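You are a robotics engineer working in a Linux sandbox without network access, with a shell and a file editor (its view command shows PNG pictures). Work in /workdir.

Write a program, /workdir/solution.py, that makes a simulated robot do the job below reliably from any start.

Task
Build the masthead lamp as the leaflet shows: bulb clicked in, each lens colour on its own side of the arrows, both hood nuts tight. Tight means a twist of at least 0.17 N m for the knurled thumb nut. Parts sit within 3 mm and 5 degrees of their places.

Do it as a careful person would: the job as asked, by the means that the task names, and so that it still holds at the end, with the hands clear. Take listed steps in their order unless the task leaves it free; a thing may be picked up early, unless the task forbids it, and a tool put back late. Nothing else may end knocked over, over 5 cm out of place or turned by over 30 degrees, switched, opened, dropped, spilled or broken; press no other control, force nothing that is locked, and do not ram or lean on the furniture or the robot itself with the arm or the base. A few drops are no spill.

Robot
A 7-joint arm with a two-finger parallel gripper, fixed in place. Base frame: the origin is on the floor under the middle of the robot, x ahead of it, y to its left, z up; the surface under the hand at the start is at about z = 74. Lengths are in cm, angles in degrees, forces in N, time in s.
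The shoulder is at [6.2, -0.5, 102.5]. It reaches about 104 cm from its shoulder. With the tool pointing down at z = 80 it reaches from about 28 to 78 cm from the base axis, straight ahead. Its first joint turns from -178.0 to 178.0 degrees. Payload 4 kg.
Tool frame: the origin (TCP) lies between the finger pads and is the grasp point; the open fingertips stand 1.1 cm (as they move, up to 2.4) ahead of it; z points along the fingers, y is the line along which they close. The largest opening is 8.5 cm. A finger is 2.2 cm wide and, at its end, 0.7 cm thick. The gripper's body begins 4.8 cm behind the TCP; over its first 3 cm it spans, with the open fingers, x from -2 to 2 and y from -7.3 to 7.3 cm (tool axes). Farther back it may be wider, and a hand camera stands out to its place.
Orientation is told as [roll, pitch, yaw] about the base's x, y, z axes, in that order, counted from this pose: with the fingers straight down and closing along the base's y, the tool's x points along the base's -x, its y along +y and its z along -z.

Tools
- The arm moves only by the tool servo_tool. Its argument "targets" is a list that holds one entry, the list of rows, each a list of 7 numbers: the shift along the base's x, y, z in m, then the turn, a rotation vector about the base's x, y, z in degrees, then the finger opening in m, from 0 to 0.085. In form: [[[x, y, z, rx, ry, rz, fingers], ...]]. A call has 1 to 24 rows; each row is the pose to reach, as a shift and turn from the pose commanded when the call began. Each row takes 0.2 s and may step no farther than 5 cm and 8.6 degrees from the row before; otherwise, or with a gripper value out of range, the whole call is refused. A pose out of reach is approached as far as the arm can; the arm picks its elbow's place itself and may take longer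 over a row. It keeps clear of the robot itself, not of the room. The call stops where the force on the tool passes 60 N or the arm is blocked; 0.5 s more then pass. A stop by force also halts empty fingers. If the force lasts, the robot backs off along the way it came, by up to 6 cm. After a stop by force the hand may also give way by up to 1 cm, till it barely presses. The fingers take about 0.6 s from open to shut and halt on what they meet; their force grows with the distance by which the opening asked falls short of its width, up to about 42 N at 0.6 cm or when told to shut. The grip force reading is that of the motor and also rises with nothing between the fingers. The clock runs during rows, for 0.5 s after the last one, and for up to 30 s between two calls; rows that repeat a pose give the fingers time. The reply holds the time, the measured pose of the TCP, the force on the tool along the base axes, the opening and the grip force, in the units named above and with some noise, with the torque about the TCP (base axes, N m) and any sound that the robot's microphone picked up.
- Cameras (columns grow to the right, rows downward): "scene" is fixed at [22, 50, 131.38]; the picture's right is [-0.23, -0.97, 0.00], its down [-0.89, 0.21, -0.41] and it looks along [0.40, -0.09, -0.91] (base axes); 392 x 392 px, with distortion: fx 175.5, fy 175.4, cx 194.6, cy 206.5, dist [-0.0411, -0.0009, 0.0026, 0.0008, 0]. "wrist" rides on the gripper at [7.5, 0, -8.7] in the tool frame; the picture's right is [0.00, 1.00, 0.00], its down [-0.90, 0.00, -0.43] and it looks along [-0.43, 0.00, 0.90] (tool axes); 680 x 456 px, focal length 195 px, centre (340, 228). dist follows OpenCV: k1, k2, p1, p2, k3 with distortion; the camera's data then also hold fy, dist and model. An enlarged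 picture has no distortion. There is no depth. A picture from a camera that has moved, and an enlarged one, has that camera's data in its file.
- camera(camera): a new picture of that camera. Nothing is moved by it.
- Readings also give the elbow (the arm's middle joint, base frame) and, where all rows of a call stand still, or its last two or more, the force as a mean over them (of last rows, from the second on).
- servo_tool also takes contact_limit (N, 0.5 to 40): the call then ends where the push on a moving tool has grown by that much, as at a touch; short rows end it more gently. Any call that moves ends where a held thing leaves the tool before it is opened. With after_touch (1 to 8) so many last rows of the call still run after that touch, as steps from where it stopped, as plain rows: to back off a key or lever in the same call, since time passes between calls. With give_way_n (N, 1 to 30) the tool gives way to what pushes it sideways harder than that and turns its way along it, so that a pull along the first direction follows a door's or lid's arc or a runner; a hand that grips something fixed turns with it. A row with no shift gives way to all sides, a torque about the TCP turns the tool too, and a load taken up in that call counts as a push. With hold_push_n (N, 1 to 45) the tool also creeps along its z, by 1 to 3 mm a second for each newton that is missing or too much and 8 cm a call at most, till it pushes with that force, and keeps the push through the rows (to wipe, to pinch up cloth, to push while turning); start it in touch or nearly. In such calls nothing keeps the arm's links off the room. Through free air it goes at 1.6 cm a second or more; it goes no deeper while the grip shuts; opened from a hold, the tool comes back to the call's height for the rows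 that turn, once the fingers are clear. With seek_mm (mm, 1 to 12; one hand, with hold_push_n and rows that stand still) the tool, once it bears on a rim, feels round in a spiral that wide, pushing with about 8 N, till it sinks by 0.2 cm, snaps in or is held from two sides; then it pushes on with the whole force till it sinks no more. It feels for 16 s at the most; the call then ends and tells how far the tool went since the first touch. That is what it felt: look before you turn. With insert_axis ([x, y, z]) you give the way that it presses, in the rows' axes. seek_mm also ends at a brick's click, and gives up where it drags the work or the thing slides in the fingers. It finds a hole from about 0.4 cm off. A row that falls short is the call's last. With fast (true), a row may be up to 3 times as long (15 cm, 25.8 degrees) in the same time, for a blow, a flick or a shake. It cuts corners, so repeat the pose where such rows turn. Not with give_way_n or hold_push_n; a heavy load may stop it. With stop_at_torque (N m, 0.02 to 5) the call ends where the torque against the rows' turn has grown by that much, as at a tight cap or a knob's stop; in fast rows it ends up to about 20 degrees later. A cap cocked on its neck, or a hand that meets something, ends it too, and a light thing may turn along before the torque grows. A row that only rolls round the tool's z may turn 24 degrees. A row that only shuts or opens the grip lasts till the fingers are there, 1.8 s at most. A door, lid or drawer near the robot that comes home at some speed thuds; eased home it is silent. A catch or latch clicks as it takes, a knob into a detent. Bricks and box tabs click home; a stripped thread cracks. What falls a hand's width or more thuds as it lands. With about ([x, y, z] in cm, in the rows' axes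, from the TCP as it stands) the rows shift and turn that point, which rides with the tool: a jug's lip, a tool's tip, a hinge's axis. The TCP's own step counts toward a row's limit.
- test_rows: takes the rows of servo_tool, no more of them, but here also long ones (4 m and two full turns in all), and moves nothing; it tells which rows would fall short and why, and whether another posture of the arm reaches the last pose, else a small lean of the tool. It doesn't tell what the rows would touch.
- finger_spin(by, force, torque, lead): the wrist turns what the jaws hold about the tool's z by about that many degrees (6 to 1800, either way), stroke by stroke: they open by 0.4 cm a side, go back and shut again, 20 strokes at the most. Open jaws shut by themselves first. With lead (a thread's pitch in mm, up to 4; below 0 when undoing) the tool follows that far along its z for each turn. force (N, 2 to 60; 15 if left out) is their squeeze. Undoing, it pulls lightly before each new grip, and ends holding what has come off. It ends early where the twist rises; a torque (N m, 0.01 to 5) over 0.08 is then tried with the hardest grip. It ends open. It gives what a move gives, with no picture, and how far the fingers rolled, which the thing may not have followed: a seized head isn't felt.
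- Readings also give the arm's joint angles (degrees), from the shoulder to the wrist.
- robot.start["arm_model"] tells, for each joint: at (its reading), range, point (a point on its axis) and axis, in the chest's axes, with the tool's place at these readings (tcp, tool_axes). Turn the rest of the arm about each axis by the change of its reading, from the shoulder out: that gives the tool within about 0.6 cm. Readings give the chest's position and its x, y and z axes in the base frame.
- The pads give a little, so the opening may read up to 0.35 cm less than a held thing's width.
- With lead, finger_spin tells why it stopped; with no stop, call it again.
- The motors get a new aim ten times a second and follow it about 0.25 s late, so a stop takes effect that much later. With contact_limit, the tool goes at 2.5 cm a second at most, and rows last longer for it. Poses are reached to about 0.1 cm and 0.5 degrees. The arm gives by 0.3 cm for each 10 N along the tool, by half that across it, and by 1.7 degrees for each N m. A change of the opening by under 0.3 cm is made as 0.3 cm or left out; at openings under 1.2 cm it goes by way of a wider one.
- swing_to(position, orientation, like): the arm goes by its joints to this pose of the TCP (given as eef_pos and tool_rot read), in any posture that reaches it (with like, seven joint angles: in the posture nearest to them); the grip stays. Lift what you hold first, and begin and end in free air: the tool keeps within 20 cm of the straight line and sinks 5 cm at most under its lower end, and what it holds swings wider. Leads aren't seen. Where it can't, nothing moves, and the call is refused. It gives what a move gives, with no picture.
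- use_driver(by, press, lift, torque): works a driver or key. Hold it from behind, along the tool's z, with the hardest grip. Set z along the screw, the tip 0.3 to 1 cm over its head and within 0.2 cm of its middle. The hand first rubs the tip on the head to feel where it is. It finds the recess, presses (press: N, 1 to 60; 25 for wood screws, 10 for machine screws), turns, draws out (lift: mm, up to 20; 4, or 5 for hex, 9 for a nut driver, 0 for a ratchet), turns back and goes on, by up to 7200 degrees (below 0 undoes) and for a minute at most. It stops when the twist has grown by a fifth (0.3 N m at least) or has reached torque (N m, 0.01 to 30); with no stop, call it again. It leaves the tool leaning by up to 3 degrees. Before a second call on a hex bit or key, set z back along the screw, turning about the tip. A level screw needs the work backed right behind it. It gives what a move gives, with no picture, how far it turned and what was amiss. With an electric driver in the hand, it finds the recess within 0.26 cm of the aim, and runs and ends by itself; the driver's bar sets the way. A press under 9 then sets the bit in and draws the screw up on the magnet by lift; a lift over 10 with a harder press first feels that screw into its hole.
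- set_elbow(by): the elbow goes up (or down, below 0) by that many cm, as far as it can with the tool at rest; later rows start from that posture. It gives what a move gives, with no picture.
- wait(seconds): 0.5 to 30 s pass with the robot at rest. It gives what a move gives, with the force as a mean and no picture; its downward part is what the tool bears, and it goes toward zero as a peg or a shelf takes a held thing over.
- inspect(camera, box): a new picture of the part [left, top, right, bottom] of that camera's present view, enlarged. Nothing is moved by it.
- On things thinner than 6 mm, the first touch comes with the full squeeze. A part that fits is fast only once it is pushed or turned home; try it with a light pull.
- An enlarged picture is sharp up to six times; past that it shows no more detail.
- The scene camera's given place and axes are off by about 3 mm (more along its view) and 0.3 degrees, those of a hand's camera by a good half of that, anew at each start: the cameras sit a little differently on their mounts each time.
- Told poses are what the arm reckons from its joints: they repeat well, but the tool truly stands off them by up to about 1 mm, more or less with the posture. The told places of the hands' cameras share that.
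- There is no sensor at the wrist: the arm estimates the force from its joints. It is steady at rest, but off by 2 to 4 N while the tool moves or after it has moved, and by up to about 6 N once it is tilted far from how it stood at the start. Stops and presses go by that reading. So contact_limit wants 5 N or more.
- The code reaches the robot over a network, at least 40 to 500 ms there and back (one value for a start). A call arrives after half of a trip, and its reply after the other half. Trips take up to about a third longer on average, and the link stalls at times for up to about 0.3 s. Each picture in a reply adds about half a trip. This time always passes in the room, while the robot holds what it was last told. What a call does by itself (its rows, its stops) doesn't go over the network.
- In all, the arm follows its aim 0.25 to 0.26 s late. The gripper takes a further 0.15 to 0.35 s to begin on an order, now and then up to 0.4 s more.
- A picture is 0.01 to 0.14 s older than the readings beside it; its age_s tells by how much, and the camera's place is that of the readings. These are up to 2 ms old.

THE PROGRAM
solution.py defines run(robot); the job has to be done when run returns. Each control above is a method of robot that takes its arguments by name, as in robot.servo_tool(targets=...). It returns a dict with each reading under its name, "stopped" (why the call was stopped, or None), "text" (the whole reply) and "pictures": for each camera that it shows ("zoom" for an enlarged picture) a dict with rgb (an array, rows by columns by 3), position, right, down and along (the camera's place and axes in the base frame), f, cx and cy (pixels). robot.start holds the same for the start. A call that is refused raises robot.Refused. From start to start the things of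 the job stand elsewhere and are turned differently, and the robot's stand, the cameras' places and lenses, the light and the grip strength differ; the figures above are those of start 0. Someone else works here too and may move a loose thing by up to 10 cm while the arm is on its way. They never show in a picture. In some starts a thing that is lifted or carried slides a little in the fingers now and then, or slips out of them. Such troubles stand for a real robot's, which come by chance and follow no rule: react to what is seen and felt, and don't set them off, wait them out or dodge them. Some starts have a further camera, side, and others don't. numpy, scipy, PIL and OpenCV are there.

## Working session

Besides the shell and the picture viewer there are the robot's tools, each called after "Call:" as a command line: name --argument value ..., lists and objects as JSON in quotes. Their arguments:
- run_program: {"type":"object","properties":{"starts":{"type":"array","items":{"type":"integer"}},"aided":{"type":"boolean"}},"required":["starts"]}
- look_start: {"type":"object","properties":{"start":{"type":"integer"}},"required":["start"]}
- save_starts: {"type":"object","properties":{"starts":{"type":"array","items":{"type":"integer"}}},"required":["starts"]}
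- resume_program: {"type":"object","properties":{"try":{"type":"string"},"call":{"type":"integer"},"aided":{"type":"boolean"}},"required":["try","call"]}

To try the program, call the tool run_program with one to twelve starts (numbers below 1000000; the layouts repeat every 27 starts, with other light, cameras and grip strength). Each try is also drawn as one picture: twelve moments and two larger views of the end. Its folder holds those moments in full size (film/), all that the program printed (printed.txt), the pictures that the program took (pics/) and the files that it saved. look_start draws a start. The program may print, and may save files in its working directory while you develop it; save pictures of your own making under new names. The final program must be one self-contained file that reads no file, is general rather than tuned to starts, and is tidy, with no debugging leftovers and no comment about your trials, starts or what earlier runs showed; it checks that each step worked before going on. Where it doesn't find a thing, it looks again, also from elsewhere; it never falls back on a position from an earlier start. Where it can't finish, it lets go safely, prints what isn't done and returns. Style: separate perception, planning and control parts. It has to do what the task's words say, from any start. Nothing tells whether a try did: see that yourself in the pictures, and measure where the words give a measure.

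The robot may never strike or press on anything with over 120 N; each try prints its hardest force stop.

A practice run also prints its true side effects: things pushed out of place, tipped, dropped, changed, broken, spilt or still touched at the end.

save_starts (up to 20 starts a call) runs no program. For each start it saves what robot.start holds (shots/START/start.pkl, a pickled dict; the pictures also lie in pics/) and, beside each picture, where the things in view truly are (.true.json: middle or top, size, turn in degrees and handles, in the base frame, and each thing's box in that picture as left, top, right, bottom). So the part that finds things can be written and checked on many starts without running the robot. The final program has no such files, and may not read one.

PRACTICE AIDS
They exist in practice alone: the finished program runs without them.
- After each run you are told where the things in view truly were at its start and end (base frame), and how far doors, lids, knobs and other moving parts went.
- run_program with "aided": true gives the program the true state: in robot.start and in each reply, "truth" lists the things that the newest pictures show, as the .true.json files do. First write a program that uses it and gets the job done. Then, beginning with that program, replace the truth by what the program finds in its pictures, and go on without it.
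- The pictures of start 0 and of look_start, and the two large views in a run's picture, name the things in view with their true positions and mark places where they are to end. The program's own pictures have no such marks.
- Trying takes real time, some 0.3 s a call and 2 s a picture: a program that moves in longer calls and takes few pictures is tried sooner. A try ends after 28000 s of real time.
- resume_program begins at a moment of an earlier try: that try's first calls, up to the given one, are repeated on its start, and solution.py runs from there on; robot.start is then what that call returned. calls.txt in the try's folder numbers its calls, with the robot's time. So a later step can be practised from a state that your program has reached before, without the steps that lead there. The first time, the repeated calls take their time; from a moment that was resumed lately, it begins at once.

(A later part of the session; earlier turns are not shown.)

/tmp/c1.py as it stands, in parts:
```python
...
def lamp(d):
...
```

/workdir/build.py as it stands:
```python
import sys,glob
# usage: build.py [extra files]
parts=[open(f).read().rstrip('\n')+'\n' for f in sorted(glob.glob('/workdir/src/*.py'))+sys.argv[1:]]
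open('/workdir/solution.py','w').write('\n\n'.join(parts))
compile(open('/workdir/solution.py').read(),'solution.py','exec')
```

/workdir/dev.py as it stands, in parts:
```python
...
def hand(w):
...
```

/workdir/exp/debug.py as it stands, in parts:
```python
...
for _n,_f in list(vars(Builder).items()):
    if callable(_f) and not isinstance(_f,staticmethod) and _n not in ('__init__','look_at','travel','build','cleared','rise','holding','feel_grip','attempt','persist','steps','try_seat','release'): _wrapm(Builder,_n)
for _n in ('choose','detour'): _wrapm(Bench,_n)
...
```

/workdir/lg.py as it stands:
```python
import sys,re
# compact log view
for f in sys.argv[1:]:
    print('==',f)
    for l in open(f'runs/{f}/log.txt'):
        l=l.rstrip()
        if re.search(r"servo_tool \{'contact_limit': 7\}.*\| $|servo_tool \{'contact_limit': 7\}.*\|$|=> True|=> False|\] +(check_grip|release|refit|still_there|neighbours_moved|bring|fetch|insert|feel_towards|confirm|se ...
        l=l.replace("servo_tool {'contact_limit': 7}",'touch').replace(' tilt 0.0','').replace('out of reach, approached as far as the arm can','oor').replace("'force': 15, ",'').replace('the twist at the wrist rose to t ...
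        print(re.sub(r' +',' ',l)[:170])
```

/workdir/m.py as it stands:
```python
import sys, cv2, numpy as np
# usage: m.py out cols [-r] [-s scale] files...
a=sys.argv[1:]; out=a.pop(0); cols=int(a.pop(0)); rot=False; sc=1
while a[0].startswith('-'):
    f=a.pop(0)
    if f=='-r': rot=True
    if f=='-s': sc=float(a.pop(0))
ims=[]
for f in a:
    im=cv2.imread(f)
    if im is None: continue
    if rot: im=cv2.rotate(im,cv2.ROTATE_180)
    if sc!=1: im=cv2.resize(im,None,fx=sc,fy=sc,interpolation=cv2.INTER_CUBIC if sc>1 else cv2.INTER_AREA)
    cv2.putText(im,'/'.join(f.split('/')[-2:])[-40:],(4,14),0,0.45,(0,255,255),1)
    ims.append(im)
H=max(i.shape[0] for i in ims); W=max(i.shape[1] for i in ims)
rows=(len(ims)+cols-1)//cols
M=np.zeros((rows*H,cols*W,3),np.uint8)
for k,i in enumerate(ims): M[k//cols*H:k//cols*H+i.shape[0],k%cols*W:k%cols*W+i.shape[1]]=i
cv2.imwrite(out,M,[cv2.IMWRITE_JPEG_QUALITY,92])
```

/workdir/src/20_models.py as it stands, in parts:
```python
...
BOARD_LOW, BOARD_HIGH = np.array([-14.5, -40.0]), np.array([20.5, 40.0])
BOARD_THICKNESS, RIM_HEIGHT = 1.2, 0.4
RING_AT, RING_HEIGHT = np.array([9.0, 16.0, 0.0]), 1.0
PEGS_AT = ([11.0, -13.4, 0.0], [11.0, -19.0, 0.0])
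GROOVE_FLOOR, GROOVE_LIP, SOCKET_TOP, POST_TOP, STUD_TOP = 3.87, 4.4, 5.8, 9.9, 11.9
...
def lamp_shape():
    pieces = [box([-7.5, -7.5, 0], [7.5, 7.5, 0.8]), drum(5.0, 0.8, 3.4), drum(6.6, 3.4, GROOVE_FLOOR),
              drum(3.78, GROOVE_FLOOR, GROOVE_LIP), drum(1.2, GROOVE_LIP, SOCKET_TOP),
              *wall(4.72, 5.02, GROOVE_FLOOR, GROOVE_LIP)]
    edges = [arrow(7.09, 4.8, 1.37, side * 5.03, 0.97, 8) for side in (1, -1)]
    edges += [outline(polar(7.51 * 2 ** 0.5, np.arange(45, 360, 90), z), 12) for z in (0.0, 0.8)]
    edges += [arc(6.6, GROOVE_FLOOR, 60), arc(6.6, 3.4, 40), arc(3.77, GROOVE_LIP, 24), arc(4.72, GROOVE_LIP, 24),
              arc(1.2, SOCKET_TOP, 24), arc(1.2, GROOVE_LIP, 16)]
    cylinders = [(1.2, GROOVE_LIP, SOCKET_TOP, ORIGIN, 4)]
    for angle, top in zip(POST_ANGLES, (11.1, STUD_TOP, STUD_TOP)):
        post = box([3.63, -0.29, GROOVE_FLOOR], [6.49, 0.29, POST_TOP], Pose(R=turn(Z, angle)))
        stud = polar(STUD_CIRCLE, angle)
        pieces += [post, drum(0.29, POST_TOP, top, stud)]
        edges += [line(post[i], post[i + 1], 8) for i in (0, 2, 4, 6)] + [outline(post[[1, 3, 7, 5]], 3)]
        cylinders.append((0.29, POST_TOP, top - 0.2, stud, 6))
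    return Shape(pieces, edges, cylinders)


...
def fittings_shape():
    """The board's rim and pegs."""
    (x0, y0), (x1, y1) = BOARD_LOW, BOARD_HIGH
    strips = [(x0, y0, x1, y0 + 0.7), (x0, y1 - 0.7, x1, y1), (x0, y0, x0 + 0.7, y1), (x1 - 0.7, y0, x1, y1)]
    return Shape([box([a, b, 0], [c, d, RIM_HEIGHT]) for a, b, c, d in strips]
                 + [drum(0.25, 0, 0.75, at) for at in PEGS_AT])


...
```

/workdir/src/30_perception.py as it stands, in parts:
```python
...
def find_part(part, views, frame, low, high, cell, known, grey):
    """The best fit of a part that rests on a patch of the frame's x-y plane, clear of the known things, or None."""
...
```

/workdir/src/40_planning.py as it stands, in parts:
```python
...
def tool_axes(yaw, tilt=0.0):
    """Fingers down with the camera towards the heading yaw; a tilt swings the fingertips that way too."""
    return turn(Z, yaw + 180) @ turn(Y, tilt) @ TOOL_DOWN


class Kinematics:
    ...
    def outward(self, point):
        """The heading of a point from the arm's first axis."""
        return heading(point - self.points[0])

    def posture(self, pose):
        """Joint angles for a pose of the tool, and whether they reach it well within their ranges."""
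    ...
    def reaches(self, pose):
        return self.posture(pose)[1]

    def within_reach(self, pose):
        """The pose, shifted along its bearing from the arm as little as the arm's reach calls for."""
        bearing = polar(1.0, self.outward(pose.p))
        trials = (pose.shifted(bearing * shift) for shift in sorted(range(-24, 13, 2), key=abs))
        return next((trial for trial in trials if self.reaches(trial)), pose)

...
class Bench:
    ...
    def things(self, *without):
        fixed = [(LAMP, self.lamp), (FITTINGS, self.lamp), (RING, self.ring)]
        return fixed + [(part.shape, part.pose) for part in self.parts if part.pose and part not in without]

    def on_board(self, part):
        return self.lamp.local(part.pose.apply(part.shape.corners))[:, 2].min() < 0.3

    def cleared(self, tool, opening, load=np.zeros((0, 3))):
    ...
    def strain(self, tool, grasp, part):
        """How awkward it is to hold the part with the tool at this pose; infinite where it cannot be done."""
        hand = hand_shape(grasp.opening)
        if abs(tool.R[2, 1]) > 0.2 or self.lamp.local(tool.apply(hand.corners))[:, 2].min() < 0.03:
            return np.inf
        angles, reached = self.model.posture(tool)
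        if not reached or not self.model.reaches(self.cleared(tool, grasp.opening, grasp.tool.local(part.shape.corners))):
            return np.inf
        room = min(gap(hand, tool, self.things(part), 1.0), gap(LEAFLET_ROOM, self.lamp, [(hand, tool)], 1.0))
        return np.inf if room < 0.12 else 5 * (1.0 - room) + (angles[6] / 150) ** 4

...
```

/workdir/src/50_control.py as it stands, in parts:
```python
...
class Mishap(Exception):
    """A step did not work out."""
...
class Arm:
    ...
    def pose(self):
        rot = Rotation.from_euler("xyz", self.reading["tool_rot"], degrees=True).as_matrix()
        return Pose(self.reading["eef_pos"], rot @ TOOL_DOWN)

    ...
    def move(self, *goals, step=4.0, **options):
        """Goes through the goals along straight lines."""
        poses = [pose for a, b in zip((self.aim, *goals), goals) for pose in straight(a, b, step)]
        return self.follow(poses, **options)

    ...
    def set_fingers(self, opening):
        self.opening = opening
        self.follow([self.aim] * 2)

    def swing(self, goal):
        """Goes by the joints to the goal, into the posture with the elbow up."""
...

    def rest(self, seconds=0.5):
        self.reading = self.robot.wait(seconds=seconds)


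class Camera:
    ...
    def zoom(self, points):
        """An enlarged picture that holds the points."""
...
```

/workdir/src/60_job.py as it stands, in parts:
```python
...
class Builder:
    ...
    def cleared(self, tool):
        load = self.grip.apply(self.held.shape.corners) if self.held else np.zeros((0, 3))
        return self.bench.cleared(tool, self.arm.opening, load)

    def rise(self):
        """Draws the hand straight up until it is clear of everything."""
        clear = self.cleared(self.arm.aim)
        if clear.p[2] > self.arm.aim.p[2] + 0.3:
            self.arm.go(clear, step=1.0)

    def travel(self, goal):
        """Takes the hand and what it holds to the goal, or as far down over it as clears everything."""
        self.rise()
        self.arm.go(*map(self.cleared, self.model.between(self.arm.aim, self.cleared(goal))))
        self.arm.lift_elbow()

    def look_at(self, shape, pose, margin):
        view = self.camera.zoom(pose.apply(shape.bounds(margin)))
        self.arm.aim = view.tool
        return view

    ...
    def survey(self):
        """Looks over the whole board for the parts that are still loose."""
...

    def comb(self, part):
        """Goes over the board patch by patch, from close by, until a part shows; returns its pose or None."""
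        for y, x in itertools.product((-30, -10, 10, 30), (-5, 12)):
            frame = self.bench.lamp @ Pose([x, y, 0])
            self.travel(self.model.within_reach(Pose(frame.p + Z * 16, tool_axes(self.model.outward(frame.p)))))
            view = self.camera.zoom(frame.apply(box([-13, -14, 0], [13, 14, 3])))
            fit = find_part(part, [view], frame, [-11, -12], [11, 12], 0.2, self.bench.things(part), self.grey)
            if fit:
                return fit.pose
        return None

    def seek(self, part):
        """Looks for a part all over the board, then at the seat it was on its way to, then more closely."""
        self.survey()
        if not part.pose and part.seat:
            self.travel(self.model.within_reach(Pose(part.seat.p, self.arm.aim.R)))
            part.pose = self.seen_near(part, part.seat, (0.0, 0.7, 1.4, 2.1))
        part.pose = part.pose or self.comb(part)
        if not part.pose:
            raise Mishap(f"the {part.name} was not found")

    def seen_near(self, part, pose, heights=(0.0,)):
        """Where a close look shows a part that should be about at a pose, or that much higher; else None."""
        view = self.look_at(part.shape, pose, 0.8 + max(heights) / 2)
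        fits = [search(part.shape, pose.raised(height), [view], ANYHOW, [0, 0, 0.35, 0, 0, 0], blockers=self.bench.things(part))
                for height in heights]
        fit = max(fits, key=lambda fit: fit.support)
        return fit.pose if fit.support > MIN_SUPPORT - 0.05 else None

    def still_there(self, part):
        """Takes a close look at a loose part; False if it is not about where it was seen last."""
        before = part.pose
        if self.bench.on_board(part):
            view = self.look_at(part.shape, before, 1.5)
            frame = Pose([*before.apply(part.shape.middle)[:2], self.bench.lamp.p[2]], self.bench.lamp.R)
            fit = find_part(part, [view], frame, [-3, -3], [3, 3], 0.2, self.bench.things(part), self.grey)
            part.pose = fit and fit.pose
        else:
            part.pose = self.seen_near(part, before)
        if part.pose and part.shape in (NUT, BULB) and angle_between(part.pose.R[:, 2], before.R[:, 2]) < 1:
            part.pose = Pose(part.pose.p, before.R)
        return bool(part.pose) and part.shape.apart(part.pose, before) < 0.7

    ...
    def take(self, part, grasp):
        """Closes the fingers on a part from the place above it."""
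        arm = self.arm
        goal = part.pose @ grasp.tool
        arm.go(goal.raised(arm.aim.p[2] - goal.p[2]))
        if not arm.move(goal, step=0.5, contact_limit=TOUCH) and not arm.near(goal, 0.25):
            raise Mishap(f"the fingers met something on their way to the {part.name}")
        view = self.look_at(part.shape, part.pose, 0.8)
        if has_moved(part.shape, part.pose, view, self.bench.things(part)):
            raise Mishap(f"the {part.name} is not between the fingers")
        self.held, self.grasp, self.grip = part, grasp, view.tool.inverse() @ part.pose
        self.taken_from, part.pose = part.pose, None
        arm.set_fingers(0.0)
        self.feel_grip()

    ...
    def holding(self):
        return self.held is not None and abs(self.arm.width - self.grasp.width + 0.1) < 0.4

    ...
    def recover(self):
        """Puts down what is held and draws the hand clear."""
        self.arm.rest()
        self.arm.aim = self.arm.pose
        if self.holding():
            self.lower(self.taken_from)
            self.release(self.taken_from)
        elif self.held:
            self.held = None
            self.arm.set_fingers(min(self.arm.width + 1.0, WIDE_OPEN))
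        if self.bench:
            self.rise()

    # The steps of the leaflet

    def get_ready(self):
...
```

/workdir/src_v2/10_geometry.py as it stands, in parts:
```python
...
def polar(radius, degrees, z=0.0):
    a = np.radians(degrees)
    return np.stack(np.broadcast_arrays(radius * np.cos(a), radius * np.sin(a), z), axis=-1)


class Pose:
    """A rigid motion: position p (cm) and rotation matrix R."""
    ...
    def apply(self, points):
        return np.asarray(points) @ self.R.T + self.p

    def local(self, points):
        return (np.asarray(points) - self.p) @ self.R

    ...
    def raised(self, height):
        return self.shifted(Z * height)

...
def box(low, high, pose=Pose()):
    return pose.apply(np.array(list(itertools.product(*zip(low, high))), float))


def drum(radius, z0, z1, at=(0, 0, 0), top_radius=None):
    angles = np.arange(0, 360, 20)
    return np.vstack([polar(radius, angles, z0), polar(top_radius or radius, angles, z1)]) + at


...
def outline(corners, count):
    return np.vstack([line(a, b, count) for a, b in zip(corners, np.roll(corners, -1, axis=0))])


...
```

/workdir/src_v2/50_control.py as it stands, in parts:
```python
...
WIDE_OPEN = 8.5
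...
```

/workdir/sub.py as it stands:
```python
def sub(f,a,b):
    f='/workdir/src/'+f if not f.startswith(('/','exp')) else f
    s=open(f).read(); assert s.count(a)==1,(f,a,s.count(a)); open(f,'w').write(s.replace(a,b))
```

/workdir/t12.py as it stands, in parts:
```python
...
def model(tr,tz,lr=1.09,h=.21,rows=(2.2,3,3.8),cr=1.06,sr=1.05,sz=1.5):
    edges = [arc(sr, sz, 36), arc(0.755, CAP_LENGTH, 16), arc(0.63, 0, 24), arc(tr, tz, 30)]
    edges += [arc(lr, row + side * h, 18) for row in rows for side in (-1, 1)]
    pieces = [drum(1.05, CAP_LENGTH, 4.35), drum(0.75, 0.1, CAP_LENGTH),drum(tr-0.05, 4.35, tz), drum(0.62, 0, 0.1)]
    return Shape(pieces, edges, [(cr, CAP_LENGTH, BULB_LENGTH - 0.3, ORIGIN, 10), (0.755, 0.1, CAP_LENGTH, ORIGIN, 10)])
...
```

```bash
cd /workdir && grep -l crack runs/*/log.txt; grep -h -o "heard: [a-z ,]*" runs/*/log.txt | sort | uniq -c; cat sub.py resume.py exp/topple.txt; grep -h "find nut\|find hood\|find red\|find green\|find white\|find bulb" runs/031_*/log.txt | grep -c None
```

```text
     31 heard: snap
      1 heard: thud 
def sub(f,a,b):
    f='/workdir/src/'+f if not f.startswith(('/','exp')) else f
    s=open(f).read(); assert s.count(a)==1,(f,a,s.count(a)); open(f,'w').write(s.replace(a,b))
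# usage: resume.py RUN CALL 'python code using b'   -> builds solution.py that resumes from that state
import sys,pickle,base64,subprocess,re
run,call,code=sys.argv[1],int(sys.argv[2]),sys.argv[3]
st=pickle.load(open(f'runs/{run}/state{call:03d}.pkl','rb'))
n=int(run.split('start')[1])
s0=pickle.load(open(f'shots/{n%27}/start.pkl','rb'))
w=dict(s0['pictures']['wrist']); w['rgb']=None
st['start']={k:s0[k] for k in ('arm_model','chest position','chest axes')}; st['wrist']=w
open('exp/_resume.py','w').write(f'''
import base64 as _b64
def _run(robot):
    st=_pk.loads(_b64.b64decode({base64.b64encode(pickle.dumps(st))!r}))
    robot.start=dict(robot.start); 
    for k,v in st['start'].items(): robot.start.setdefault(k,v)
    if 'wrist' not in robot.start.get('pictures',{{}}):
        robot.start['pictures']=dict(wrist=dict(st['wrist'],rgb=np.zeros((456,680,3),np.uint8)))
    _S['calls']={call}
    b=Builder(robot); _S['b']=b
    if 'model' in st: vars(b.model).update(st['model'],tool=Pose(*st['model']['tool']))
    b.camera.mount=Pose(*st['mount']); b.bench=Bench(b.model,Pose(*st['lamp']),b.parts); b.grey=st['grey']
    b.arm.aim=Pose(*st['aim']) if st['aim'] else b.arm.pose; b.arm.opening=st['opening']
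    for p,(pose,fitted,*seat) in zip(b.parts,st['parts']): p.pose=pose and Pose(*pose); p.fitted=fitted; p.seat=Pose(*seat[0]) if seat and seat[0] else None
    if st.get('held') is not None: b.held=b.parts[st['held']]
    if st.get('grip'): b.grip=Pose(*st['grip']); b.grasp=Grasp(Pose(*st['grasp'][0]),*st['grasp'][1:]); b.taken_from=Pose(*st['taken'])
    def onward(k,n=99):
        steps=b.steps()[k:k+n]; b.steps=lambda: steps; print('undone',b.build())
    try:
'''+''.join('        '+l+'\n' for l in code.split('\n'))+'''    except Mishap as m: print('Not done:',m)
''')
subprocess.run(['python3','build.py','exp/debug.py','exp/_resume.py'])
def topple(part,sign):
    spots=b.bench.free_spots(part,part.pose.apply(part.shape.middle))[:3]
    gs=[g for g in part.rests[0].grasps if g.cost<0.1]
    goals=[Pose(s+Z*1.6,turn(Z,y)@turn(Y,0))@part.rests[0].pose for s in spots for y in range(10,360,30)]
    g=b.fetch(part,goals,gs); b.bring(g)
    a=b.arm; piv=g.apply([4.0,0,0])
    a.go(a.aim.nudged(np.r_[0,0,0,g.R[:,1]*35*sign],piv)); a.set_fingers(8.5); b.release(None)
    b.seek(part)
def lay(part,k):
    rest=part.rests[k]
    spots=b.bench.free_spots(part,part.pose.apply(part.shape.middle))[:3]
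    goals=[Pose(s,turn(Z,y))@rest.pose for s in spots for y in range(10,360,30)]
    g=b.fetch(part,goals,rest.leaning); b.lower(g); b.release(g)
def invert(n):
    lay(n,1); b.still_there(n)
    s=b.bench.free_spots(n,n.pose.p)[0]; rest=n.rests[1]
    gs=[pinch([-0.8,0,NUT_RADIUS],yaw,tilt,0.1,NUT_WIDTH,1.4,0,rest.pose) for yaw,tilt in ((0,45),(180,-45))]
    plan=b.bench.choose(n,n.pose,gs,[Pose(s,turn(Z,y))@n.rests[2].pose for y in range(0,360,30)])
    print('invert',plan is not None)
    if plan:
        b.arm.opening=plan[0].opening; b.travel(n.pose@plan[0].tool); b.take(n,plan[0]); b.lower(plan[1]); b.release(plan[1])
2
```

```bash
cd /workdir && ls runs/031_start25/ | head -20; python3 m.py v/a.jpg 2 -s 0.9 runs/031_start25/o00[2-4]_survey.jpg runs/031_start20/o002_survey.jpg 2>&1 | tail -1; ls runs/031_start25/*survey*
```

```text
calls.txt
film
film.png
log.txt
o001_survey.jpg
o001_survey.pkl
o002_survey.jpg
o002_survey.pkl
o003_survey.jpg
o003_survey.pkl
o004_find.jpg
o004_find.pkl
o005_has_moved.jpg
o005_has_moved.pkl
o006_has_moved.jpg
o006_has_moved.pkl
o007_has_moved.jpg
o007_has_moved.pkl
o008_has_moved.jpg
o008_has_moved.pkl
runs/031_start25/o001_survey.jpg
runs/031_start25/o001_survey.pkl
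runs/031_start25/o002_survey.jpg
runs/031_start25/o002_survey.pkl
runs/031_start25/o003_survey.jpg
runs/031_start25/o003_survey.pkl
runs/031_start25/o038_survey.jpg
runs/031_start25/o038_survey.pkl
runs/031_start25/o039_survey.jpg
runs/031_start25/o039_survey.pkl
runs/031_start25/o040_survey.jpg
runs/031_start25/o040_survey.pkl
```

View /workdir/v/a.jpg

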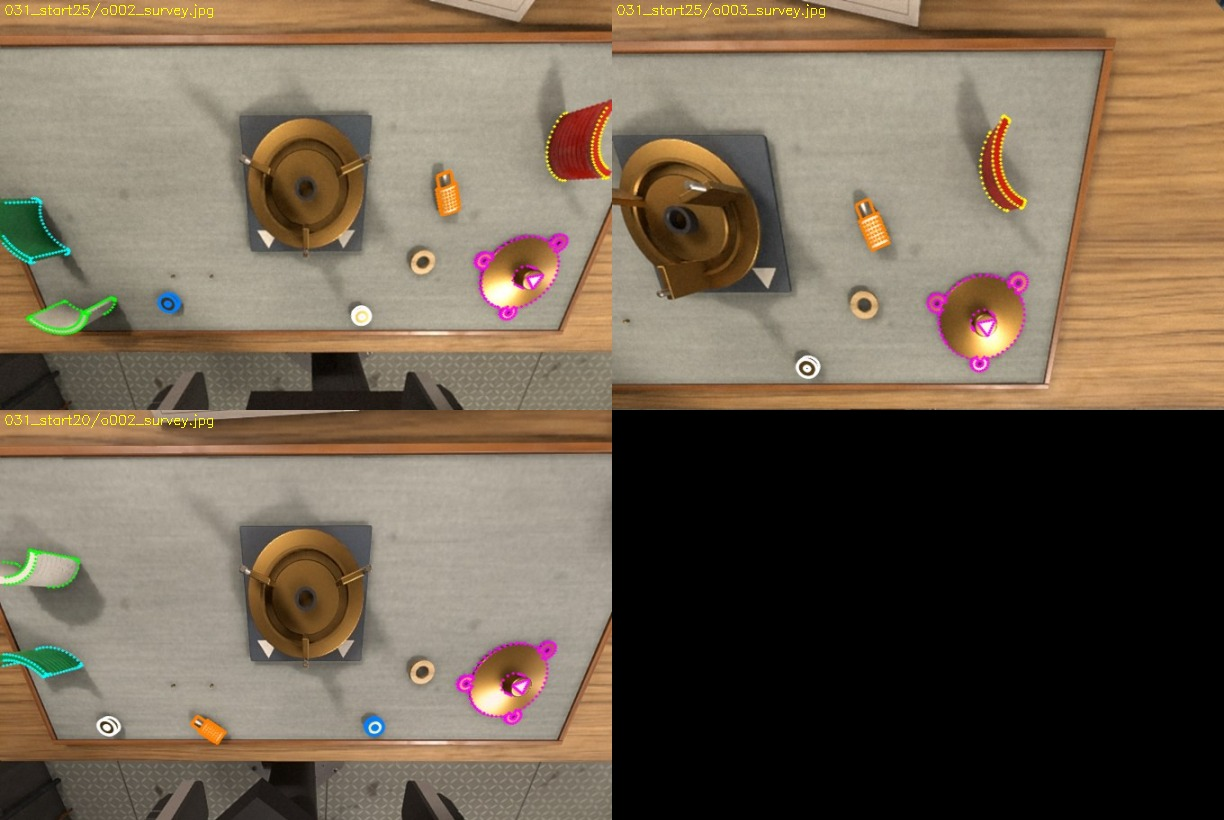

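```bash
cd /workdir && cp -r src src_v3 && python3 - <<'E'
from sub import sub
sub('20_models.py',"BOARD_THICKNESS, RIM_HEIGHT = 1.2, 0.4\n","BOARD_THICKNESS, RIM_HEIGHT = 1.2, 0.4\nPLATE_HALF_WIDTH, PLATE_HEIGHT = 7.5, 0.8\n")
sub('20_models.py',"""    pieces = [box([-7.5, -7.5, 0], [7.5, 7.5, 0.8]), drum(5.0, 0.8, 3.4), drum(6.6, 3.4, GROOVE_FLOOR),
""","""    half = PLATE_HALF_WIDTH
    pieces = [box([-half, -half, 0], [half, half, PLATE_HEIGHT]), drum(5.0, PLATE_HEIGHT, 3.4), drum(6.6, 3.4, GROOVE_FLOOR),
""")
sub('20_models.py',"outline(polar(7.51 * 2 ** 0.5, np.arange(45, 360, 90), z), 12) for z in (0.0, 0.8)]","outline(polar(half * 2 ** 0.5 + 0.014, np.arange(45, 360, 90), z), 12) for z in (0.0, PLATE_HEIGHT)]")
sub('20_models.py',"box([a, b, 0], [c, d, RIM_HEIGHT])","box([a, b, -BOARD_THICKNESS], [c, d, RIM_HEIGHT])")
sub('40_planning.py',"""    def on_board(self, part):
        return self.lamp.local(part.pose.apply(part.shape.corners))[:, 2].min() < 0.3
""","""    def ground(self, points):
        \"\"\"The height of what lies under each point: the board, the lamp's plate or the table.\"\"\"
        xy = self.lamp.local(points)[..., :2]
        on_plate, on_table = (np.abs(xy) < PLATE_HALF_WIDTH).all(axis=-1), ((xy < BOARD_LOW) | (xy > BOARD_HIGH)).any(axis=-1)
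        return self.lamp.p[2] + PLATE_HEIGHT * on_plate - BOARD_THICKNESS * on_table

    def footing(self, shape, pose):
        \"\"\"A frame on the ground under a thing, or None if the thing does not rest there.\"\"\"
        middle = pose.apply(shape.middle)
        foot = Pose([*middle[:2], self.ground(middle)], self.lamp.R)
        return foot if abs(pose.apply(shape.corners)[:, 2].min() - foot.p[2]) < 0.3 else None
""")
sub('40_planning.py',"""        if abs(tool.R[2, 1]) > 0.2 or self.lamp.local(tool.apply(hand.corners))[:, 2].min() < 0.03:
""","""        corners = tool.apply(hand.corners)
        if abs(tool.R[2, 1]) > 0.2 or (corners[:, 2] - self.ground(corners)).min() < 0.03:
""")
sub('60_job.py',"""    def comb(self, part):
        \"\"\"Goes over the board patch by patch, from close by, until a part shows; returns its pose or None.\"\"\"
        for y, x in itertools.product((-30, -10, 10, 30), (-5, 12)):
            frame = self.bench.lamp @ Pose([x, y, 0])
            self.travel(self.model.within_reach(Pose(frame.p + Z * 16, tool_axes(self.model.outward(frame.p)))))
            view = self.camera.zoom(frame.apply(box([-13, -14, 0], [13, 14, 3])))
            fit = find_part(part, [view], frame, [-11, -12], [11, 12], 0.2, self.bench.things(part), self.grey)
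            if fit:
                return fit.pose
        return None
""","""    def comb(self, part, near):
        \"\"\"Goes over the board and around it patch by patch, from close by, until a part shows; returns its pose or None.\"\"\"
        bench = self.bench
        patches = [bench.lamp @ Pose([x, y, 0]) for x in (-8, 5, 18) for y in (-42, -25, -8, 8, 25, 42)]
        for patch in sorted(patches, key=lambda patch: np.linalg.norm(patch.p - near)):
            self.travel(self.model.within_reach(Pose(patch.p + Z * 16, tool_axes(self.model.outward(patch.p)))))
            view = self.camera.zoom(patch.apply(box([-13, -14, 0], [13, 14, 3])))
            for level in set(bench.ground(patch.apply(list(itertools.product((-11, 0, 11), (-12, -4, 4, 12), [0]))))):
                frame = patch.raised(level - patch.p[2])
                fit = find_part(part, [view], frame, [-11, -12], [11, 12], 0.2, bench.things(part), self.grey)
                if fit and bench.footing(part.shape, fit.pose):
                    return fit.pose
        return None
""")
sub('60_job.py',"""        self.survey()
        if not part.pose and part.seat:""","""        lost_near = self.arm.aim.p
        self.survey()
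        if not part.pose and part.seat:""")
sub('60_job.py',"self.comb(part)\n","self.comb(part, lost_near)\n")
sub('60_job.py',"""        if self.bench.on_board(part):
            view = self.look_at(part.shape, before, 1.5)
            frame = Pose([*before.apply(part.shape.middle)[:2], self.bench.lamp.p[2]], self.bench.lamp.R)
            fit = find_part(part, [view], frame, [-3, -3], [3, 3], 0.2, self.bench.things(part), self.grey)
""","""        foot = self.bench.footing(part.shape, before)
        if foot:
            view = self.look_at(part.shape, before, 1.5)
            fit = find_part(part, [view], foot, [-3, -3], [3, 3], 0.2, self.bench.things(part), self.grey)
""")
sub('50_control.py',"""    def rest(self, seconds=0.5):""","""    def regain_posture(self):
        \"\"\"Swings back into the posture that the plans count on, if the arm has strayed far from it.\"\"\"
        if np.abs(self.reading["joint angles"] - self.model.posture(self.aim)[0]).max() > 75:
            self.move(self.aim.raised(8))
            self.swing(self.model.within_reach(Pose(self.aim.p, tool_axes(self.model.outward(self.aim.p)))))

    def rest(self, seconds=0.5):""")
sub('60_job.py',"""        if self.bench:
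            self.rise()

    # The steps""","""        if self.bench:
            self.rise()
            self.arm.regain_posture()

    # The steps""")
E
grep -n on_board src/* exp/*.py exp/*.txt | grep -v _resume; tail -30 runs/030_start9/log.txt | cut -c1-250; ls runs/031_start25/state*; python3 lg.py 031_start25 | grep "find nut"
```

```text
[604 1429s]    survey
[605 1429s]       > servo_tool {} at [  8.01 -21.96  31.06] F [-1.1, 2.2, 2.2] w 8.53 | hardest press of base, trunk or arm so far: 32 N ; stops so far: 3, the hardest at 105 N
[606 1433s]       > set_elbow {'by': 15} at [  8.   -22.    31.03] F [-1.0, 1.2, 1.2] w 8.53 | out of reach, approached as far as the arm can: row 1 ; hardest press of base, trunk or arm so far: 32 N ; stops so far: 3, the hardest at 105 N
[608 1436s]       > servo_tool {} at [ 8.03  0.03 31.  ] F [-1.9, 1.8, 2.0] w 8.53 | hardest press of base, trunk or arm so far: 32 N ; stops so far: 3, the hardest at 105 N
[609 1439s]       > set_elbow {'by': 15} at [ 8.    0.02 31.02] F [-1.6, 1.1, 2.2] w 8.53 | out of reach, approached as far as the arm can: row 1 ; hardest press of base, trunk or arm so far: 32 N ; stops so far: 3, the hardest at 105 N
[611 1440s]       > servo_tool {} at [ 8.04 22.08 31.02] F [-1.2, 1.2, 2.5] w 8.53 | hardest press of base, trunk or arm so far: 32 N ; stops so far: 3, the hardest at 105 N
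[612 1443s]       > set_elbow {'by': 15} at [ 7.98 22.   31.01] F [-1.5, 0.3, 1.7] w 8.53 | out of reach, approached as far as the arm can: row 1 ; hardest press of base, trunk or arm so far: 32 N ; stops so far: 3, the hardest at 105 N
[613 1444s]     find nut ('0.68/257', 'P([  1.89 -31.7    1.24] -64.0 tilt 90.0)')
[613 1444s]   choose -> ['G(tilt 45 cost 3.8 op 3.9)', 'P([  1. -33.   0.] 104.8 tilt 0.0)'] 0.3s
[614 1444s]     > servo_tool {} at [ 5.43 17.71 28.42] F [0.9, 0.6, 2.0] w 3.88 | out of reach, approached as far as the arm can: row 3 (row 3: joint 6, 7 at its end (1 is at the shoulder); short by 1.1 cm and 2.0 degrees) ; hardest press of base, tr
[614 1455s]   MISHAP the hand did not get where it was sent
[614 1455s] recover
[615 1455s]    > wait {'seconds': 0.5} at [ 5.42 17.71 28.43] F [0.9, 0.7, 2.1] w 3.88 | hardest press of base, trunk or arm so far: 32 N ; stops so far: 3, the hardest at 105 N
[615 1456s] start_nut nut -112.50
[615 1456s]  fetch nut [24] [24]
[615 1456s]   choose -> ['G(tilt 45 cost 3.8 op 3.9)', 'P([  1. -33.   0.] 104.8 tilt 0.0)'] 0.3s
[616 1456s]     > servo_tool {} at [ 5.05 16.76 27.95] F [-1.1, 1.7, 3.0] w 3.88 | out of reach, approached as far as the arm can: row 1 (row 1: joint 6, 7 at its end (1 is at the shoulder); short by 1.0 cm and 2.0 degrees) ; hardest press of base, t
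[616 1458s]   MISHAP the hand did not get where it was sent
[616 1458s] recover
[617 1458s]    > wait {'seconds': 0.5} at [ 5.05 16.76 27.97] F [-1.0, 1.5, 2.9] w 3.88 | hardest press of base, trunk or arm so far: 32 N ; stops so far: 3, the hardest at 105 N
[617 1459s] start_nut nut -112.50
[617 1459s]  fetch nut [24] [24]
[617 1459s]   choose -> ['G(tilt 45 cost 3.8 op 3.9)', 'P([  1. -33.   0.] 104.8 tilt 0.0)'] 0.3s
[618 1459s]     > servo_tool {} at [ 4.58 15.7  27.32] F [-1.8, 1.9, 1.8] w 3.88 | out of reach, approached as far as the arm can: row 1 (row 1: joint 6, 7 at its end (1 is at the shoulder); short by 1.0 cm and 2.0 degrees) ; hardest press of base, t
[618 1460s]   MISHAP the hand did not get where it was sent
[618 1460s] recover
[619 1460s]    > wait {'seconds': 0.5} at [ 4.58 15.7  27.35] F [-1.7, 1.7, 1.7] w 3.88 | hardest press of base, trunk or arm so far: 32 N ; stops so far: 3, the hardest at 105 N
[619 1461s] withdraw
[620 1461s]    > servo_tool {} at [ 4.71 15.64 28.09] F [-1.7, 1.4, 0.4] w 3.88 | out of reach, approached as far as the arm can: row 2 (row 2: joint 6, 7 at its end (1 is at the shoulder); short by 0.9 cm and 0.0 degrees) ; hardest press of base, tr
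[620 1462s]  MISHAP the hand did not get where it was sent
runs/031_start25/state022.pkl
runs/031_start25/state074.pkl
runs/031_start25/state087.pkl
runs/031_start25/state109.pkl
runs/031_start25/state129.pkl
runs/031_start25/state131.pkl
runs/031_start25/state158.pkl
runs/031_start25/state175.pkl
runs/031_start25/state191.pkl
runs/031_start25/state206.pkl
runs/031_start25/state223.pkl
[22 40s] find nut ('0.78/232', 'P([ 14.79 -20.08 0. ] -13.3)')
[22 40s] find nut ('0.78/347', 'P([16.92 8.22 0. ] -3.2)')
[137 265s] find nut ('0.80/232', 'P([ 14.79 -20.11 0. ] 7.1)')
[137 265s] find nut ('0.76/347', 'P([16.88 8.22 0. ] 4.7)')
[177 355s] find nut ('0.84/114', 'P([ 14.78 -20.07 0. ] 7.1)')
[209 600s] find nut ('0.84/114', 'P([16.85 8.2 0. ] 5.7)')
```

```bash
cd /workdir && python3 - <<'E'
from sub import sub
sub('50_control.py',"""    def regain_posture(self):
        \"\"\"Swings back into the posture that the plans count on, if the arm has strayed far from it.\"\"\"
        if np.abs(self.reading["joint angles"] - self.model.posture(self.aim)[0]).max() > 75:
            self.move(self.aim.raised(8))
            self.swing(self.model.within_reach(Pose(self.aim.p, tool_axes(self.model.outward(self.aim.p)))))
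""","""    def strayed(self):
        \"\"\"Whether the arm is far from the posture that the plans count on.\"\"\"
        return np.abs(self.reading["joint angles"] - self.model.posture(self.aim)[0]).max() > 75
""")
sub('60_job.py',"""        self.arm.rest()
        self.arm.aim = self.arm.pose
        if self.holding():""","""        arm = self.arm
        arm.rest()
        arm.aim = arm.pose
        if self.holding():""")
sub('60_job.py',"""            self.arm.set_fingers(min(self.arm.width + 1.0, WIDE_OPEN))
        if self.bench:
            self.rise()
            self.arm.regain_posture()
""","""            arm.set_fingers(min(arm.width + 1.0, WIDE_OPEN))
        if self.bench:
            self.rise()
            if arm.strayed() and arm.move(self.cleared(arm.aim.raised(-8)).raised(8)):
                arm.swing(self.model.within_reach(Pose(arm.aim.p, tool_axes(self.model.outward(arm.aim.p)))))
""")
sub('60_job.py','''"""Puts down what is held and draws the hand clear."""''','''"""Puts down what is held, draws the hand clear and brings the arm back into its usual posture."""''')
E
python3 resume.py 031_start25 175 'L=b.bench.lamp
for n,at in zip(b.nuts,([10,-44,-1.2],[22.8,8,-1.2])):
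    g=b.fetch(n,any_yaw(L@Pose(at)),nut_grasps([0])); b.lower(g); b.release(None)
for n in b.nuts:
    g=b.fetch(n,any_yaw(L@Pose([-6.4,6.4*(1 if n is b.nuts[0] else -1),0.8]))); b.lower(g); b.release(None)
for n in b.nuts:
    g=b.fetch(n,any_yaw(L@Pose([8,22*(1 if n is b.nuts[0] else -1),0]))); b.lower(g); b.release(g)'
```

```text
(no output)
```

Call:
resume_program --try "031_start25" --call 175

```text
start 25: the program ran to its end; ended at 382 s after 14 calls; force stops 0; side effects: none; picture: runs/032_start25/film.png
truly, at the start (base frame, cm): red sector lens middle [57.5, -20.1, 78.2], turned 110.0 degrees; green sector lens middle [49.0, 44.5, 78.2], turned 103.0 degrees; white sector lens middle [37.6, 42.4, 78.2], turned -176.0 degrees; lamp hood middle [42.9, -19.3, 76.8], turned 160.0 degrees; masthead bulb middle [53.0, -7.5, 76.2], turned -159.0 degrees; knurled thumb nut middle [36.6, 1.8, 75.9], turned -18.0 degrees; knurled thumb nut middle [38.7, 30.1, 75.9], turned 82.0 degrees; masthead lamp base middle [53.5, 10.0, 81.1], turned -90.0 degrees; lamp work board middle [50.5, 10.0, 75.1], turned -90.0 degrees
truly, at the end (base frame, cm): green sector lens middle [51.5, 12.9, 82.2], turned 124.0 degrees; lamp hood middle [52.6, 10.0, 86.8], turned -90.0 degrees; knurled thumb nut middle [36.6, 1.8, 75.9], turned -18.0 degrees; knurled thumb nut middle [43.5, 54.0, 74.7], turned -180.0 degrees
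189 Not done: there is no way to take the nut
```

```bash
cd /workdir && python3 lg.py 032_start25 | tail -30; cat src/60_job.py | sed -n '/def recover/,/# The steps/p'
```

```text
== 032_start25
[175 352s] choose -> ['G(tilt 0 cost 0.0 op 3.9)', 'P([ 10. -44. -1.2] 105.0)'] 0.7s
[177 356s] find nut ('0.84/115', 'P([ 14.79 -20.07 0. ] 9.4)')
[177 356s] take nut G(tilt 0 cost 0.0 op 3.9)
[180 363s] refine NUT 0.83/114 d(tool) [ 0.01 -0.02 -0. ] [0. 0. 0.]
[181 365s] lower P([ 10. -44. -1.2] 105.0)
[184 371s] fingers NUT 0.79/81 d(tool) [ 0.02 -0.03 0.01] [ 0.01 -0.15 -0.01]
[187 375s] > touch at [ 10.06 -44.08 1.38] F [-1.4, -0.1, -0.2] w 2.41 | stopped in row 11: touch
[187 378s] => -0.03
[189 382s] choose -> None 0.3s
[189 382s] detour -> None 30.2s
[189 382s] MISHAP there is no way to take the nut
    def recover(self):
        """Puts down what is held, draws the hand clear and brings the arm back into its usual posture."""
        arm = self.arm
        arm.rest()
        arm.aim = arm.pose
        if self.holding():
            self.lower(self.taken_from)
            self.release(self.taken_from)
        elif self.held:
            self.held = None
            arm.set_fingers(min(arm.width + 1.0, WIDE_OPEN))
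        if self.bench:
            self.rise()
            if arm.strayed() and arm.move(self.cleared(arm.aim.raised(-8)).raised(8)):
                arm.swing(self.model.within_reach(Pose(arm.aim.p, tool_axes(self.model.outward(arm.aim.p)))))

    # The steps of the leaflet
```

```bash
cd /workdir && python3 resume.py 031_start25 175 'L=b.bench.lamp
for n,ats in zip(b.nuts,([[10,-44,-1.2]],[[23,30,-1.2],[22.8,36,-1.2],[15,43,-1.2]])):
    g=b.fetch(n,[p for at in ats for p in any_yaw(L@Pose(at))],nut_grasps([0])); b.lower(g); b.release(None)
for n in b.nuts:
    g=b.fetch(n,any_yaw(L@Pose([-6.6,6.6*(1 if n is b.nuts[0] else -1),0.8]))); b.lower(g); b.release(None)
for n in b.nuts:
    g=b.fetch(n,any_yaw(L@Pose([8,22*(1 if n is b.nuts[0] else -1),0]))); b.lower(g); b.release(g)'
```

```text
(no output)
```

Call:
resume_program --try "031_start25" --call 175

```text
start 25: the program ran to its end; ended at 494 s after 59 calls; force stops 0; side effects: none; picture: runs/033_start25/film.png
truly, at the start (base frame, cm): red sector lens middle [57.5, -20.1, 78.2], turned 110.0 degrees; green sector lens middle [49.0, 44.5, 78.2], turned 103.0 degrees; white sector lens middle [37.6, 42.4, 78.2], turned -176.0 degrees; lamp hood middle [42.9, -19.3, 76.8], turned 160.0 degrees; masthead bulb middle [53.0, -7.5, 76.2], turned -159.0 degrees; knurled thumb nut middle [36.6, 1.8, 75.9], turned -18.0 degrees; knurled thumb nut middle [38.7, 30.1, 75.9], turned 82.0 degrees; masthead lamp base middle [53.5, 10.0, 81.1], turned -90.0 degrees; lamp work board middle [50.5, 10.0, 75.1], turned -90.0 degrees
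truly, at the end (base frame, cm): green sector lens middle [51.5, 12.9, 82.2], turned 124.0 degrees; white sector lens middle [56.7, 10.1, 82.2], turned 0.0 degrees; lamp hood middle [52.7, 10.0, 86.8], turned -90.0 degrees; knurled thumb nut middle [60.0, 3.4, 76.9], turned -44.0 degrees; knurled thumb nut middle [43.5, 54.0, 74.7], turned -179.0 degrees; masthead lamp base middle [53.5, 10.0, 81.1], turned -90.0 degrees; lamp work board middle [50.5, 10.0, 75.1], turned -90.0 degrees; masthead lamp leaflet middle [82.2, 6.7, 87.3], turned -100.0 degrees
234 Not done: there is no way to take the nut
```

```bash
cd /workdir && python3 lg.py 033_start25 | tail -40
```

```text
[177 355s] find nut ('0.85/114', 'P([ 14.81 -20.06 0. ] 8.1)')
[177 355s] take nut G(tilt 0 cost 0.0 op 3.9)
[180 362s] refine NUT 0.83/114 d(tool) [ 0.01 -0.02 -0. ] [0. 0. 0.]
[181 364s] lower P([ 10. -44. -1.2] 105.0)
[184 369s] fingers NUT 0.79/82 d(tool) [ 0.01 -0. 0. ] [-0.01 -0.16 0. ]
[187 374s] > touch at [ 10.01 -44. 1.41] F [-0.9, 0.3, 0.0] w 2.41 | stopped in row 11: touch
[187 377s] => -0.02
[189 381s] choose -> ['G(tilt 0 cost 0.0 op 3.9)', 'P([15. 43. -1.2] -60.0)'] 0.3s
[191 386s] find nut ('0.84/114', 'P([16.9 8.21 0. ] 5.4)')
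[191 386s] take nut G(tilt 0 cost 0.0 op 3.9)
[194 392s] refine NUT 0.80/114 d(tool) [ 0.02 -0.01 -0. ] [0. 0. 0.]
[195 394s] lower P([15. 43. -1.2] -60.0)
[198 400s] fingers NUT 0.77/83 d(tool) [ 0.01 -0.05 0.01] [ 0.01 -0.09 -0.02]
[201 405s] > touch at [15.08 43.01 1.38] F [-0.5, -0.5, -0.4] w 2.35 | stopped in row 10: touch
[201 408s] => -0.05
[203 411s] seek nut
[203 411s] survey
[209 419s] find nut None
[209 419s] find nut None
[209 419s] comb nut [ 38.38 -33.01 84.91]
[212 435s] find nut ('0.72/114', 'P([15.09 43.08 -1.2 ] 6.0)')
[212 435s] => P([15.09 43.08 -1.2 ] 6.0)
[212 435s] choose -> ['G(tilt 12 cost 1.0 op 3.9)', 'P([-6.6 6.6 0.8] 45.0)'] 2.9s
[214 441s] find nut ('0.79/114', 'P([15.03 43. -1.2 ] 6.0)')
[214 441s] take nut G(tilt 12 cost 1.0 op 3.9)
[217 449s] refine NUT 0.83/114 d(tool) [ 0.05 0.02 -0.01] [-0. -0. -0.]
[218 450s] lower P([-6.6 6.6 0.8] 45.0)
[221 456s] fingers NUT 0.75/82 d(tool) [0.02 0.01 0.01] [-0.02 -0.02 0.03]
[224 464s] > touch at [-6.76 6.81 3.75] F [-1.9, 0.2, 0.5] w 2.41 | stopped in row 9: touch
[224 466s] => 0.16
[226 471s] seek nut
[226 471s] survey
[232 479s] find nut None
[232 479s] find nut None
[232 479s] comb nut [60.26 3.17 92.16]
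[234 494s] find nut ('0.66/147', 'P([-17.11 14.64 0.04] 0.2 tilt 90.0)')
[234 494s] => P([-17.11 14.64 0.04] 0.2 tilt 90.0)
[234 494s] choose -> None 0.0s
[234 494s] detour -> None 2.5s
[234 494s] MISHAP there is no way to take the nut
```

```bash
cd /workdir && ls runs/033_start25/*find.jpg | tail -5; python3 m.py v/a.jpg 2 $(ls runs/033_start25/*find.jpg | tail -4)
```

```text
runs/033_start25/o001_find.jpg
runs/033_start25/o004_find.jpg
runs/033_start25/o010_find.jpg
runs/033_start25/o011_find.jpg
runs/033_start25/o017_find.jpg
```

View /workdir/v/a.jpg

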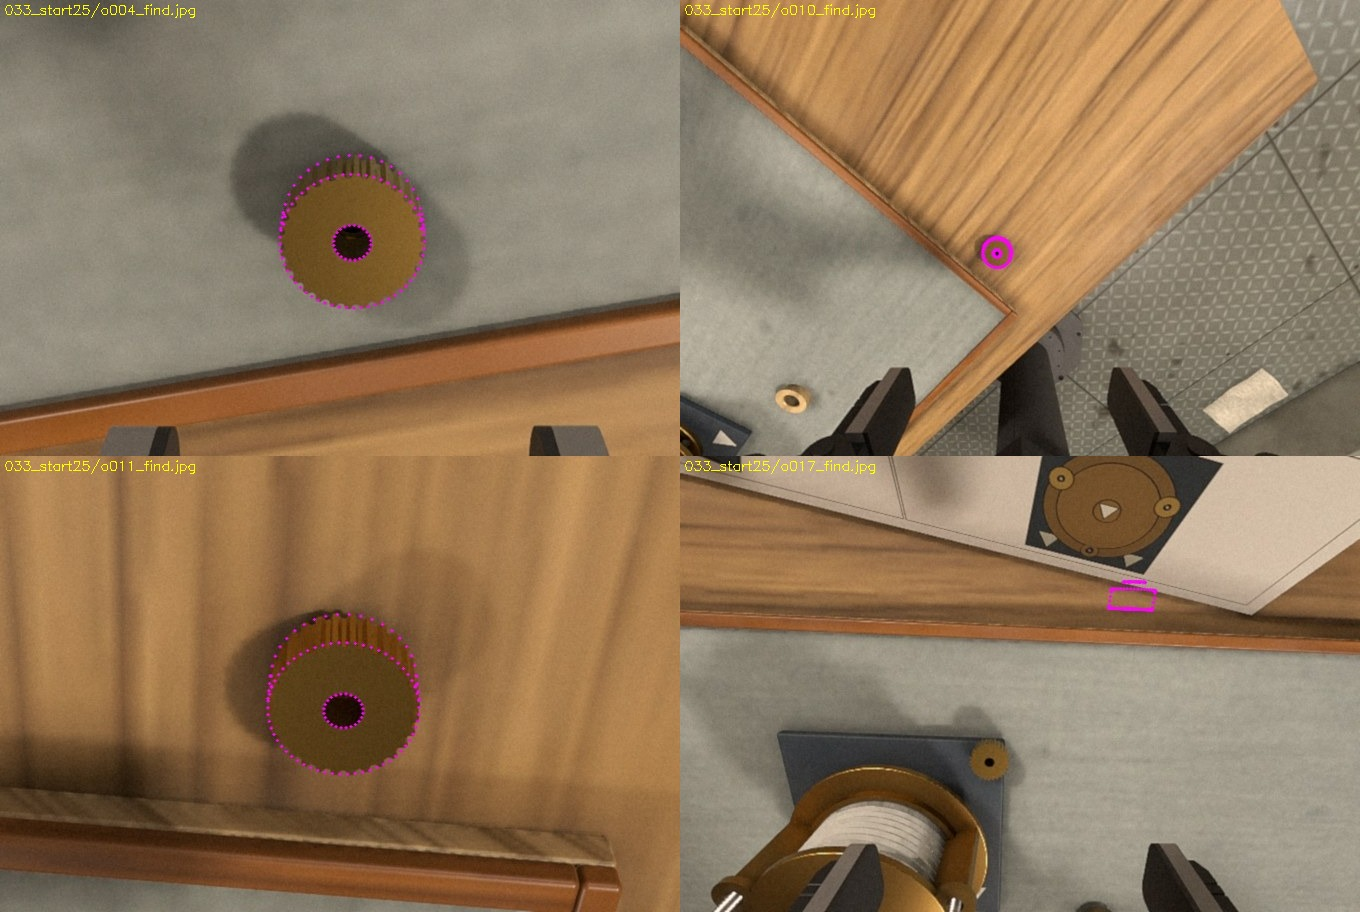

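```bash
cd /workdir && python3 - <<'E'
import re
from sub import sub
s=open('src/60_job.py').read()
a=s.index("    def comb(self"); b=s.index("    def seen_near(self")
s=s[:a]+'''    def comb(self, part, near):
        """Goes over the board and around it patch by patch, from close by; yields the poses in which a part seems to show."""
        bench = self.bench
        patches = [bench.lamp @ Pose([x, y, 0]) for x in (-4, 7, 18) for y in (-42, -25, -8, 8, 25, 42)]
        for patch in sorted(patches, key=lambda patch: np.linalg.norm(patch.p - near)):
            self.hover(patch.p + Z * 16)
            view = self.camera.zoom(patch.apply(box([-13, -14, 0], [13, 14, 3])))
            levels = set(bench.ground(patch.apply(list(itertools.product((-10, 0, 10), (-12, -4, 4, 12), [0])))))
            fits = [find_part(part, [view], patch.raised(level - patch.p[2]), [-10, -12], [10, 12], 0.2, bench.things(part), self.grey)
                    for level in levels]
            for fit in sorted(filter(None, fits), key=lambda fit: -fit.support):
                if bench.footing(part.shape, fit.pose):
                    yield fit.pose

    def seek(self, part):
        """Looks for a part all over the board, then at the seat it was on its way to, then more closely."""
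        guesses = self.comb(part, self.arm.aim.p)
        self.survey()
        if not part.pose and part.seat:
            self.hover(part.seat.p)
            part.pose = self.seen_near(part, part.seat, (0.0, 0.7, 1.4, 2.1))
        while not part.pose:
            part.pose = next(guesses, None)
            if not part.pose:
                raise Mishap(f"the {part.name} was not found")
            self.hover(part.pose.apply(part.shape.middle))
            self.still_there(part)

'''+s[b:]
open('src/60_job.py','w').write(s)
sub('60_job.py',"""    def look_at(self, shape, pose, margin):""","""    def hover(self, point):
        \"\"\"Takes the hand over a point, or as near to that as the arm reaches.\"\"\"
        self.travel(self.model.within_reach(self.cleared(Pose(point, tool_axes(self.model.outward(point))))))

    def look_at(self, shape, pose, margin):""")
E
sed -i "s/'try_seat','release')/'try_seat','release','comb','hover')/" exp/debug.py
ls runs/033_start25/state*; python3 resume.py 033_start25 226 'L=b.bench.lamp
for n in b.nuts:
    n.pose=None
for n in b.nuts:
    g=b.fetch(n,any_yaw(L@Pose([8,22*(1 if n is b.nuts[0] else -1),0]))); b.lower(g); b.release(g)
a=b.arm; b.hover(L.apply([8,22,25]))
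j=np.array(a.reading["joint angles"]); print(j)
like=j+[0,0,0,0,180,0,-180 if j[6]>0 else 180]; like[5]*=-1
robot.swing_to(position=a.aim.p.tolist(),orientation=a.reading["tool_rot"],like=like.tolist()); a.rest(); print(a.reading["joint angles"],a.strayed())
b.recover(); print(a.reading["joint angles"],a.strayed())'
```

```text
runs/033_start25/state203.pkl
runs/033_start25/state226.pkl
```

Call:
resume_program --try "033_start25" --call 226

```text
start 25: the program ran to its end; ended at 612 s after 47 calls; force stops 0; side effects: none; picture: runs/034_start25/film.png
truly, at the start (base frame, cm): red sector lens middle [57.5, -20.1, 78.2], turned 110.0 degrees; green sector lens middle [49.0, 44.5, 78.2], turned 103.0 degrees; white sector lens middle [37.6, 42.4, 78.2], turned -176.0 degrees; lamp hood middle [42.9, -19.3, 76.8], turned 160.0 degrees; masthead bulb middle [53.0, -7.5, 76.2], turned -159.0 degrees; knurled thumb nut middle [36.6, 1.8, 75.9], turned -18.0 degrees; knurled thumb nut middle [38.7, 30.1, 75.9], turned 82.0 degrees; masthead lamp base middle [53.5, 10.0, 81.1], turned -90.0 degrees; lamp work board middle [50.5, 10.0, 75.1], turned -90.0 degrees
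truly, at the end (base frame, cm): red sector lens middle [51.6, 7.0, 82.2], turned -124.0 degrees; green sector lens middle [51.5, 12.9, 82.2], turned 124.0 degrees; lamp hood middle [52.7, 10.0, 86.8], turned -90.0 degrees; knurled thumb nut middle [43.5, 54.0, 74.7], turned -179.0 degrees; lamp work board middle [50.5, 10.0, 75.1], turned -90.0 degrees; masthead lamp base middle [53.5, 10.0, 81.1], turned -90.0 degrees
273 Not done: the nut is not between the fingers
```

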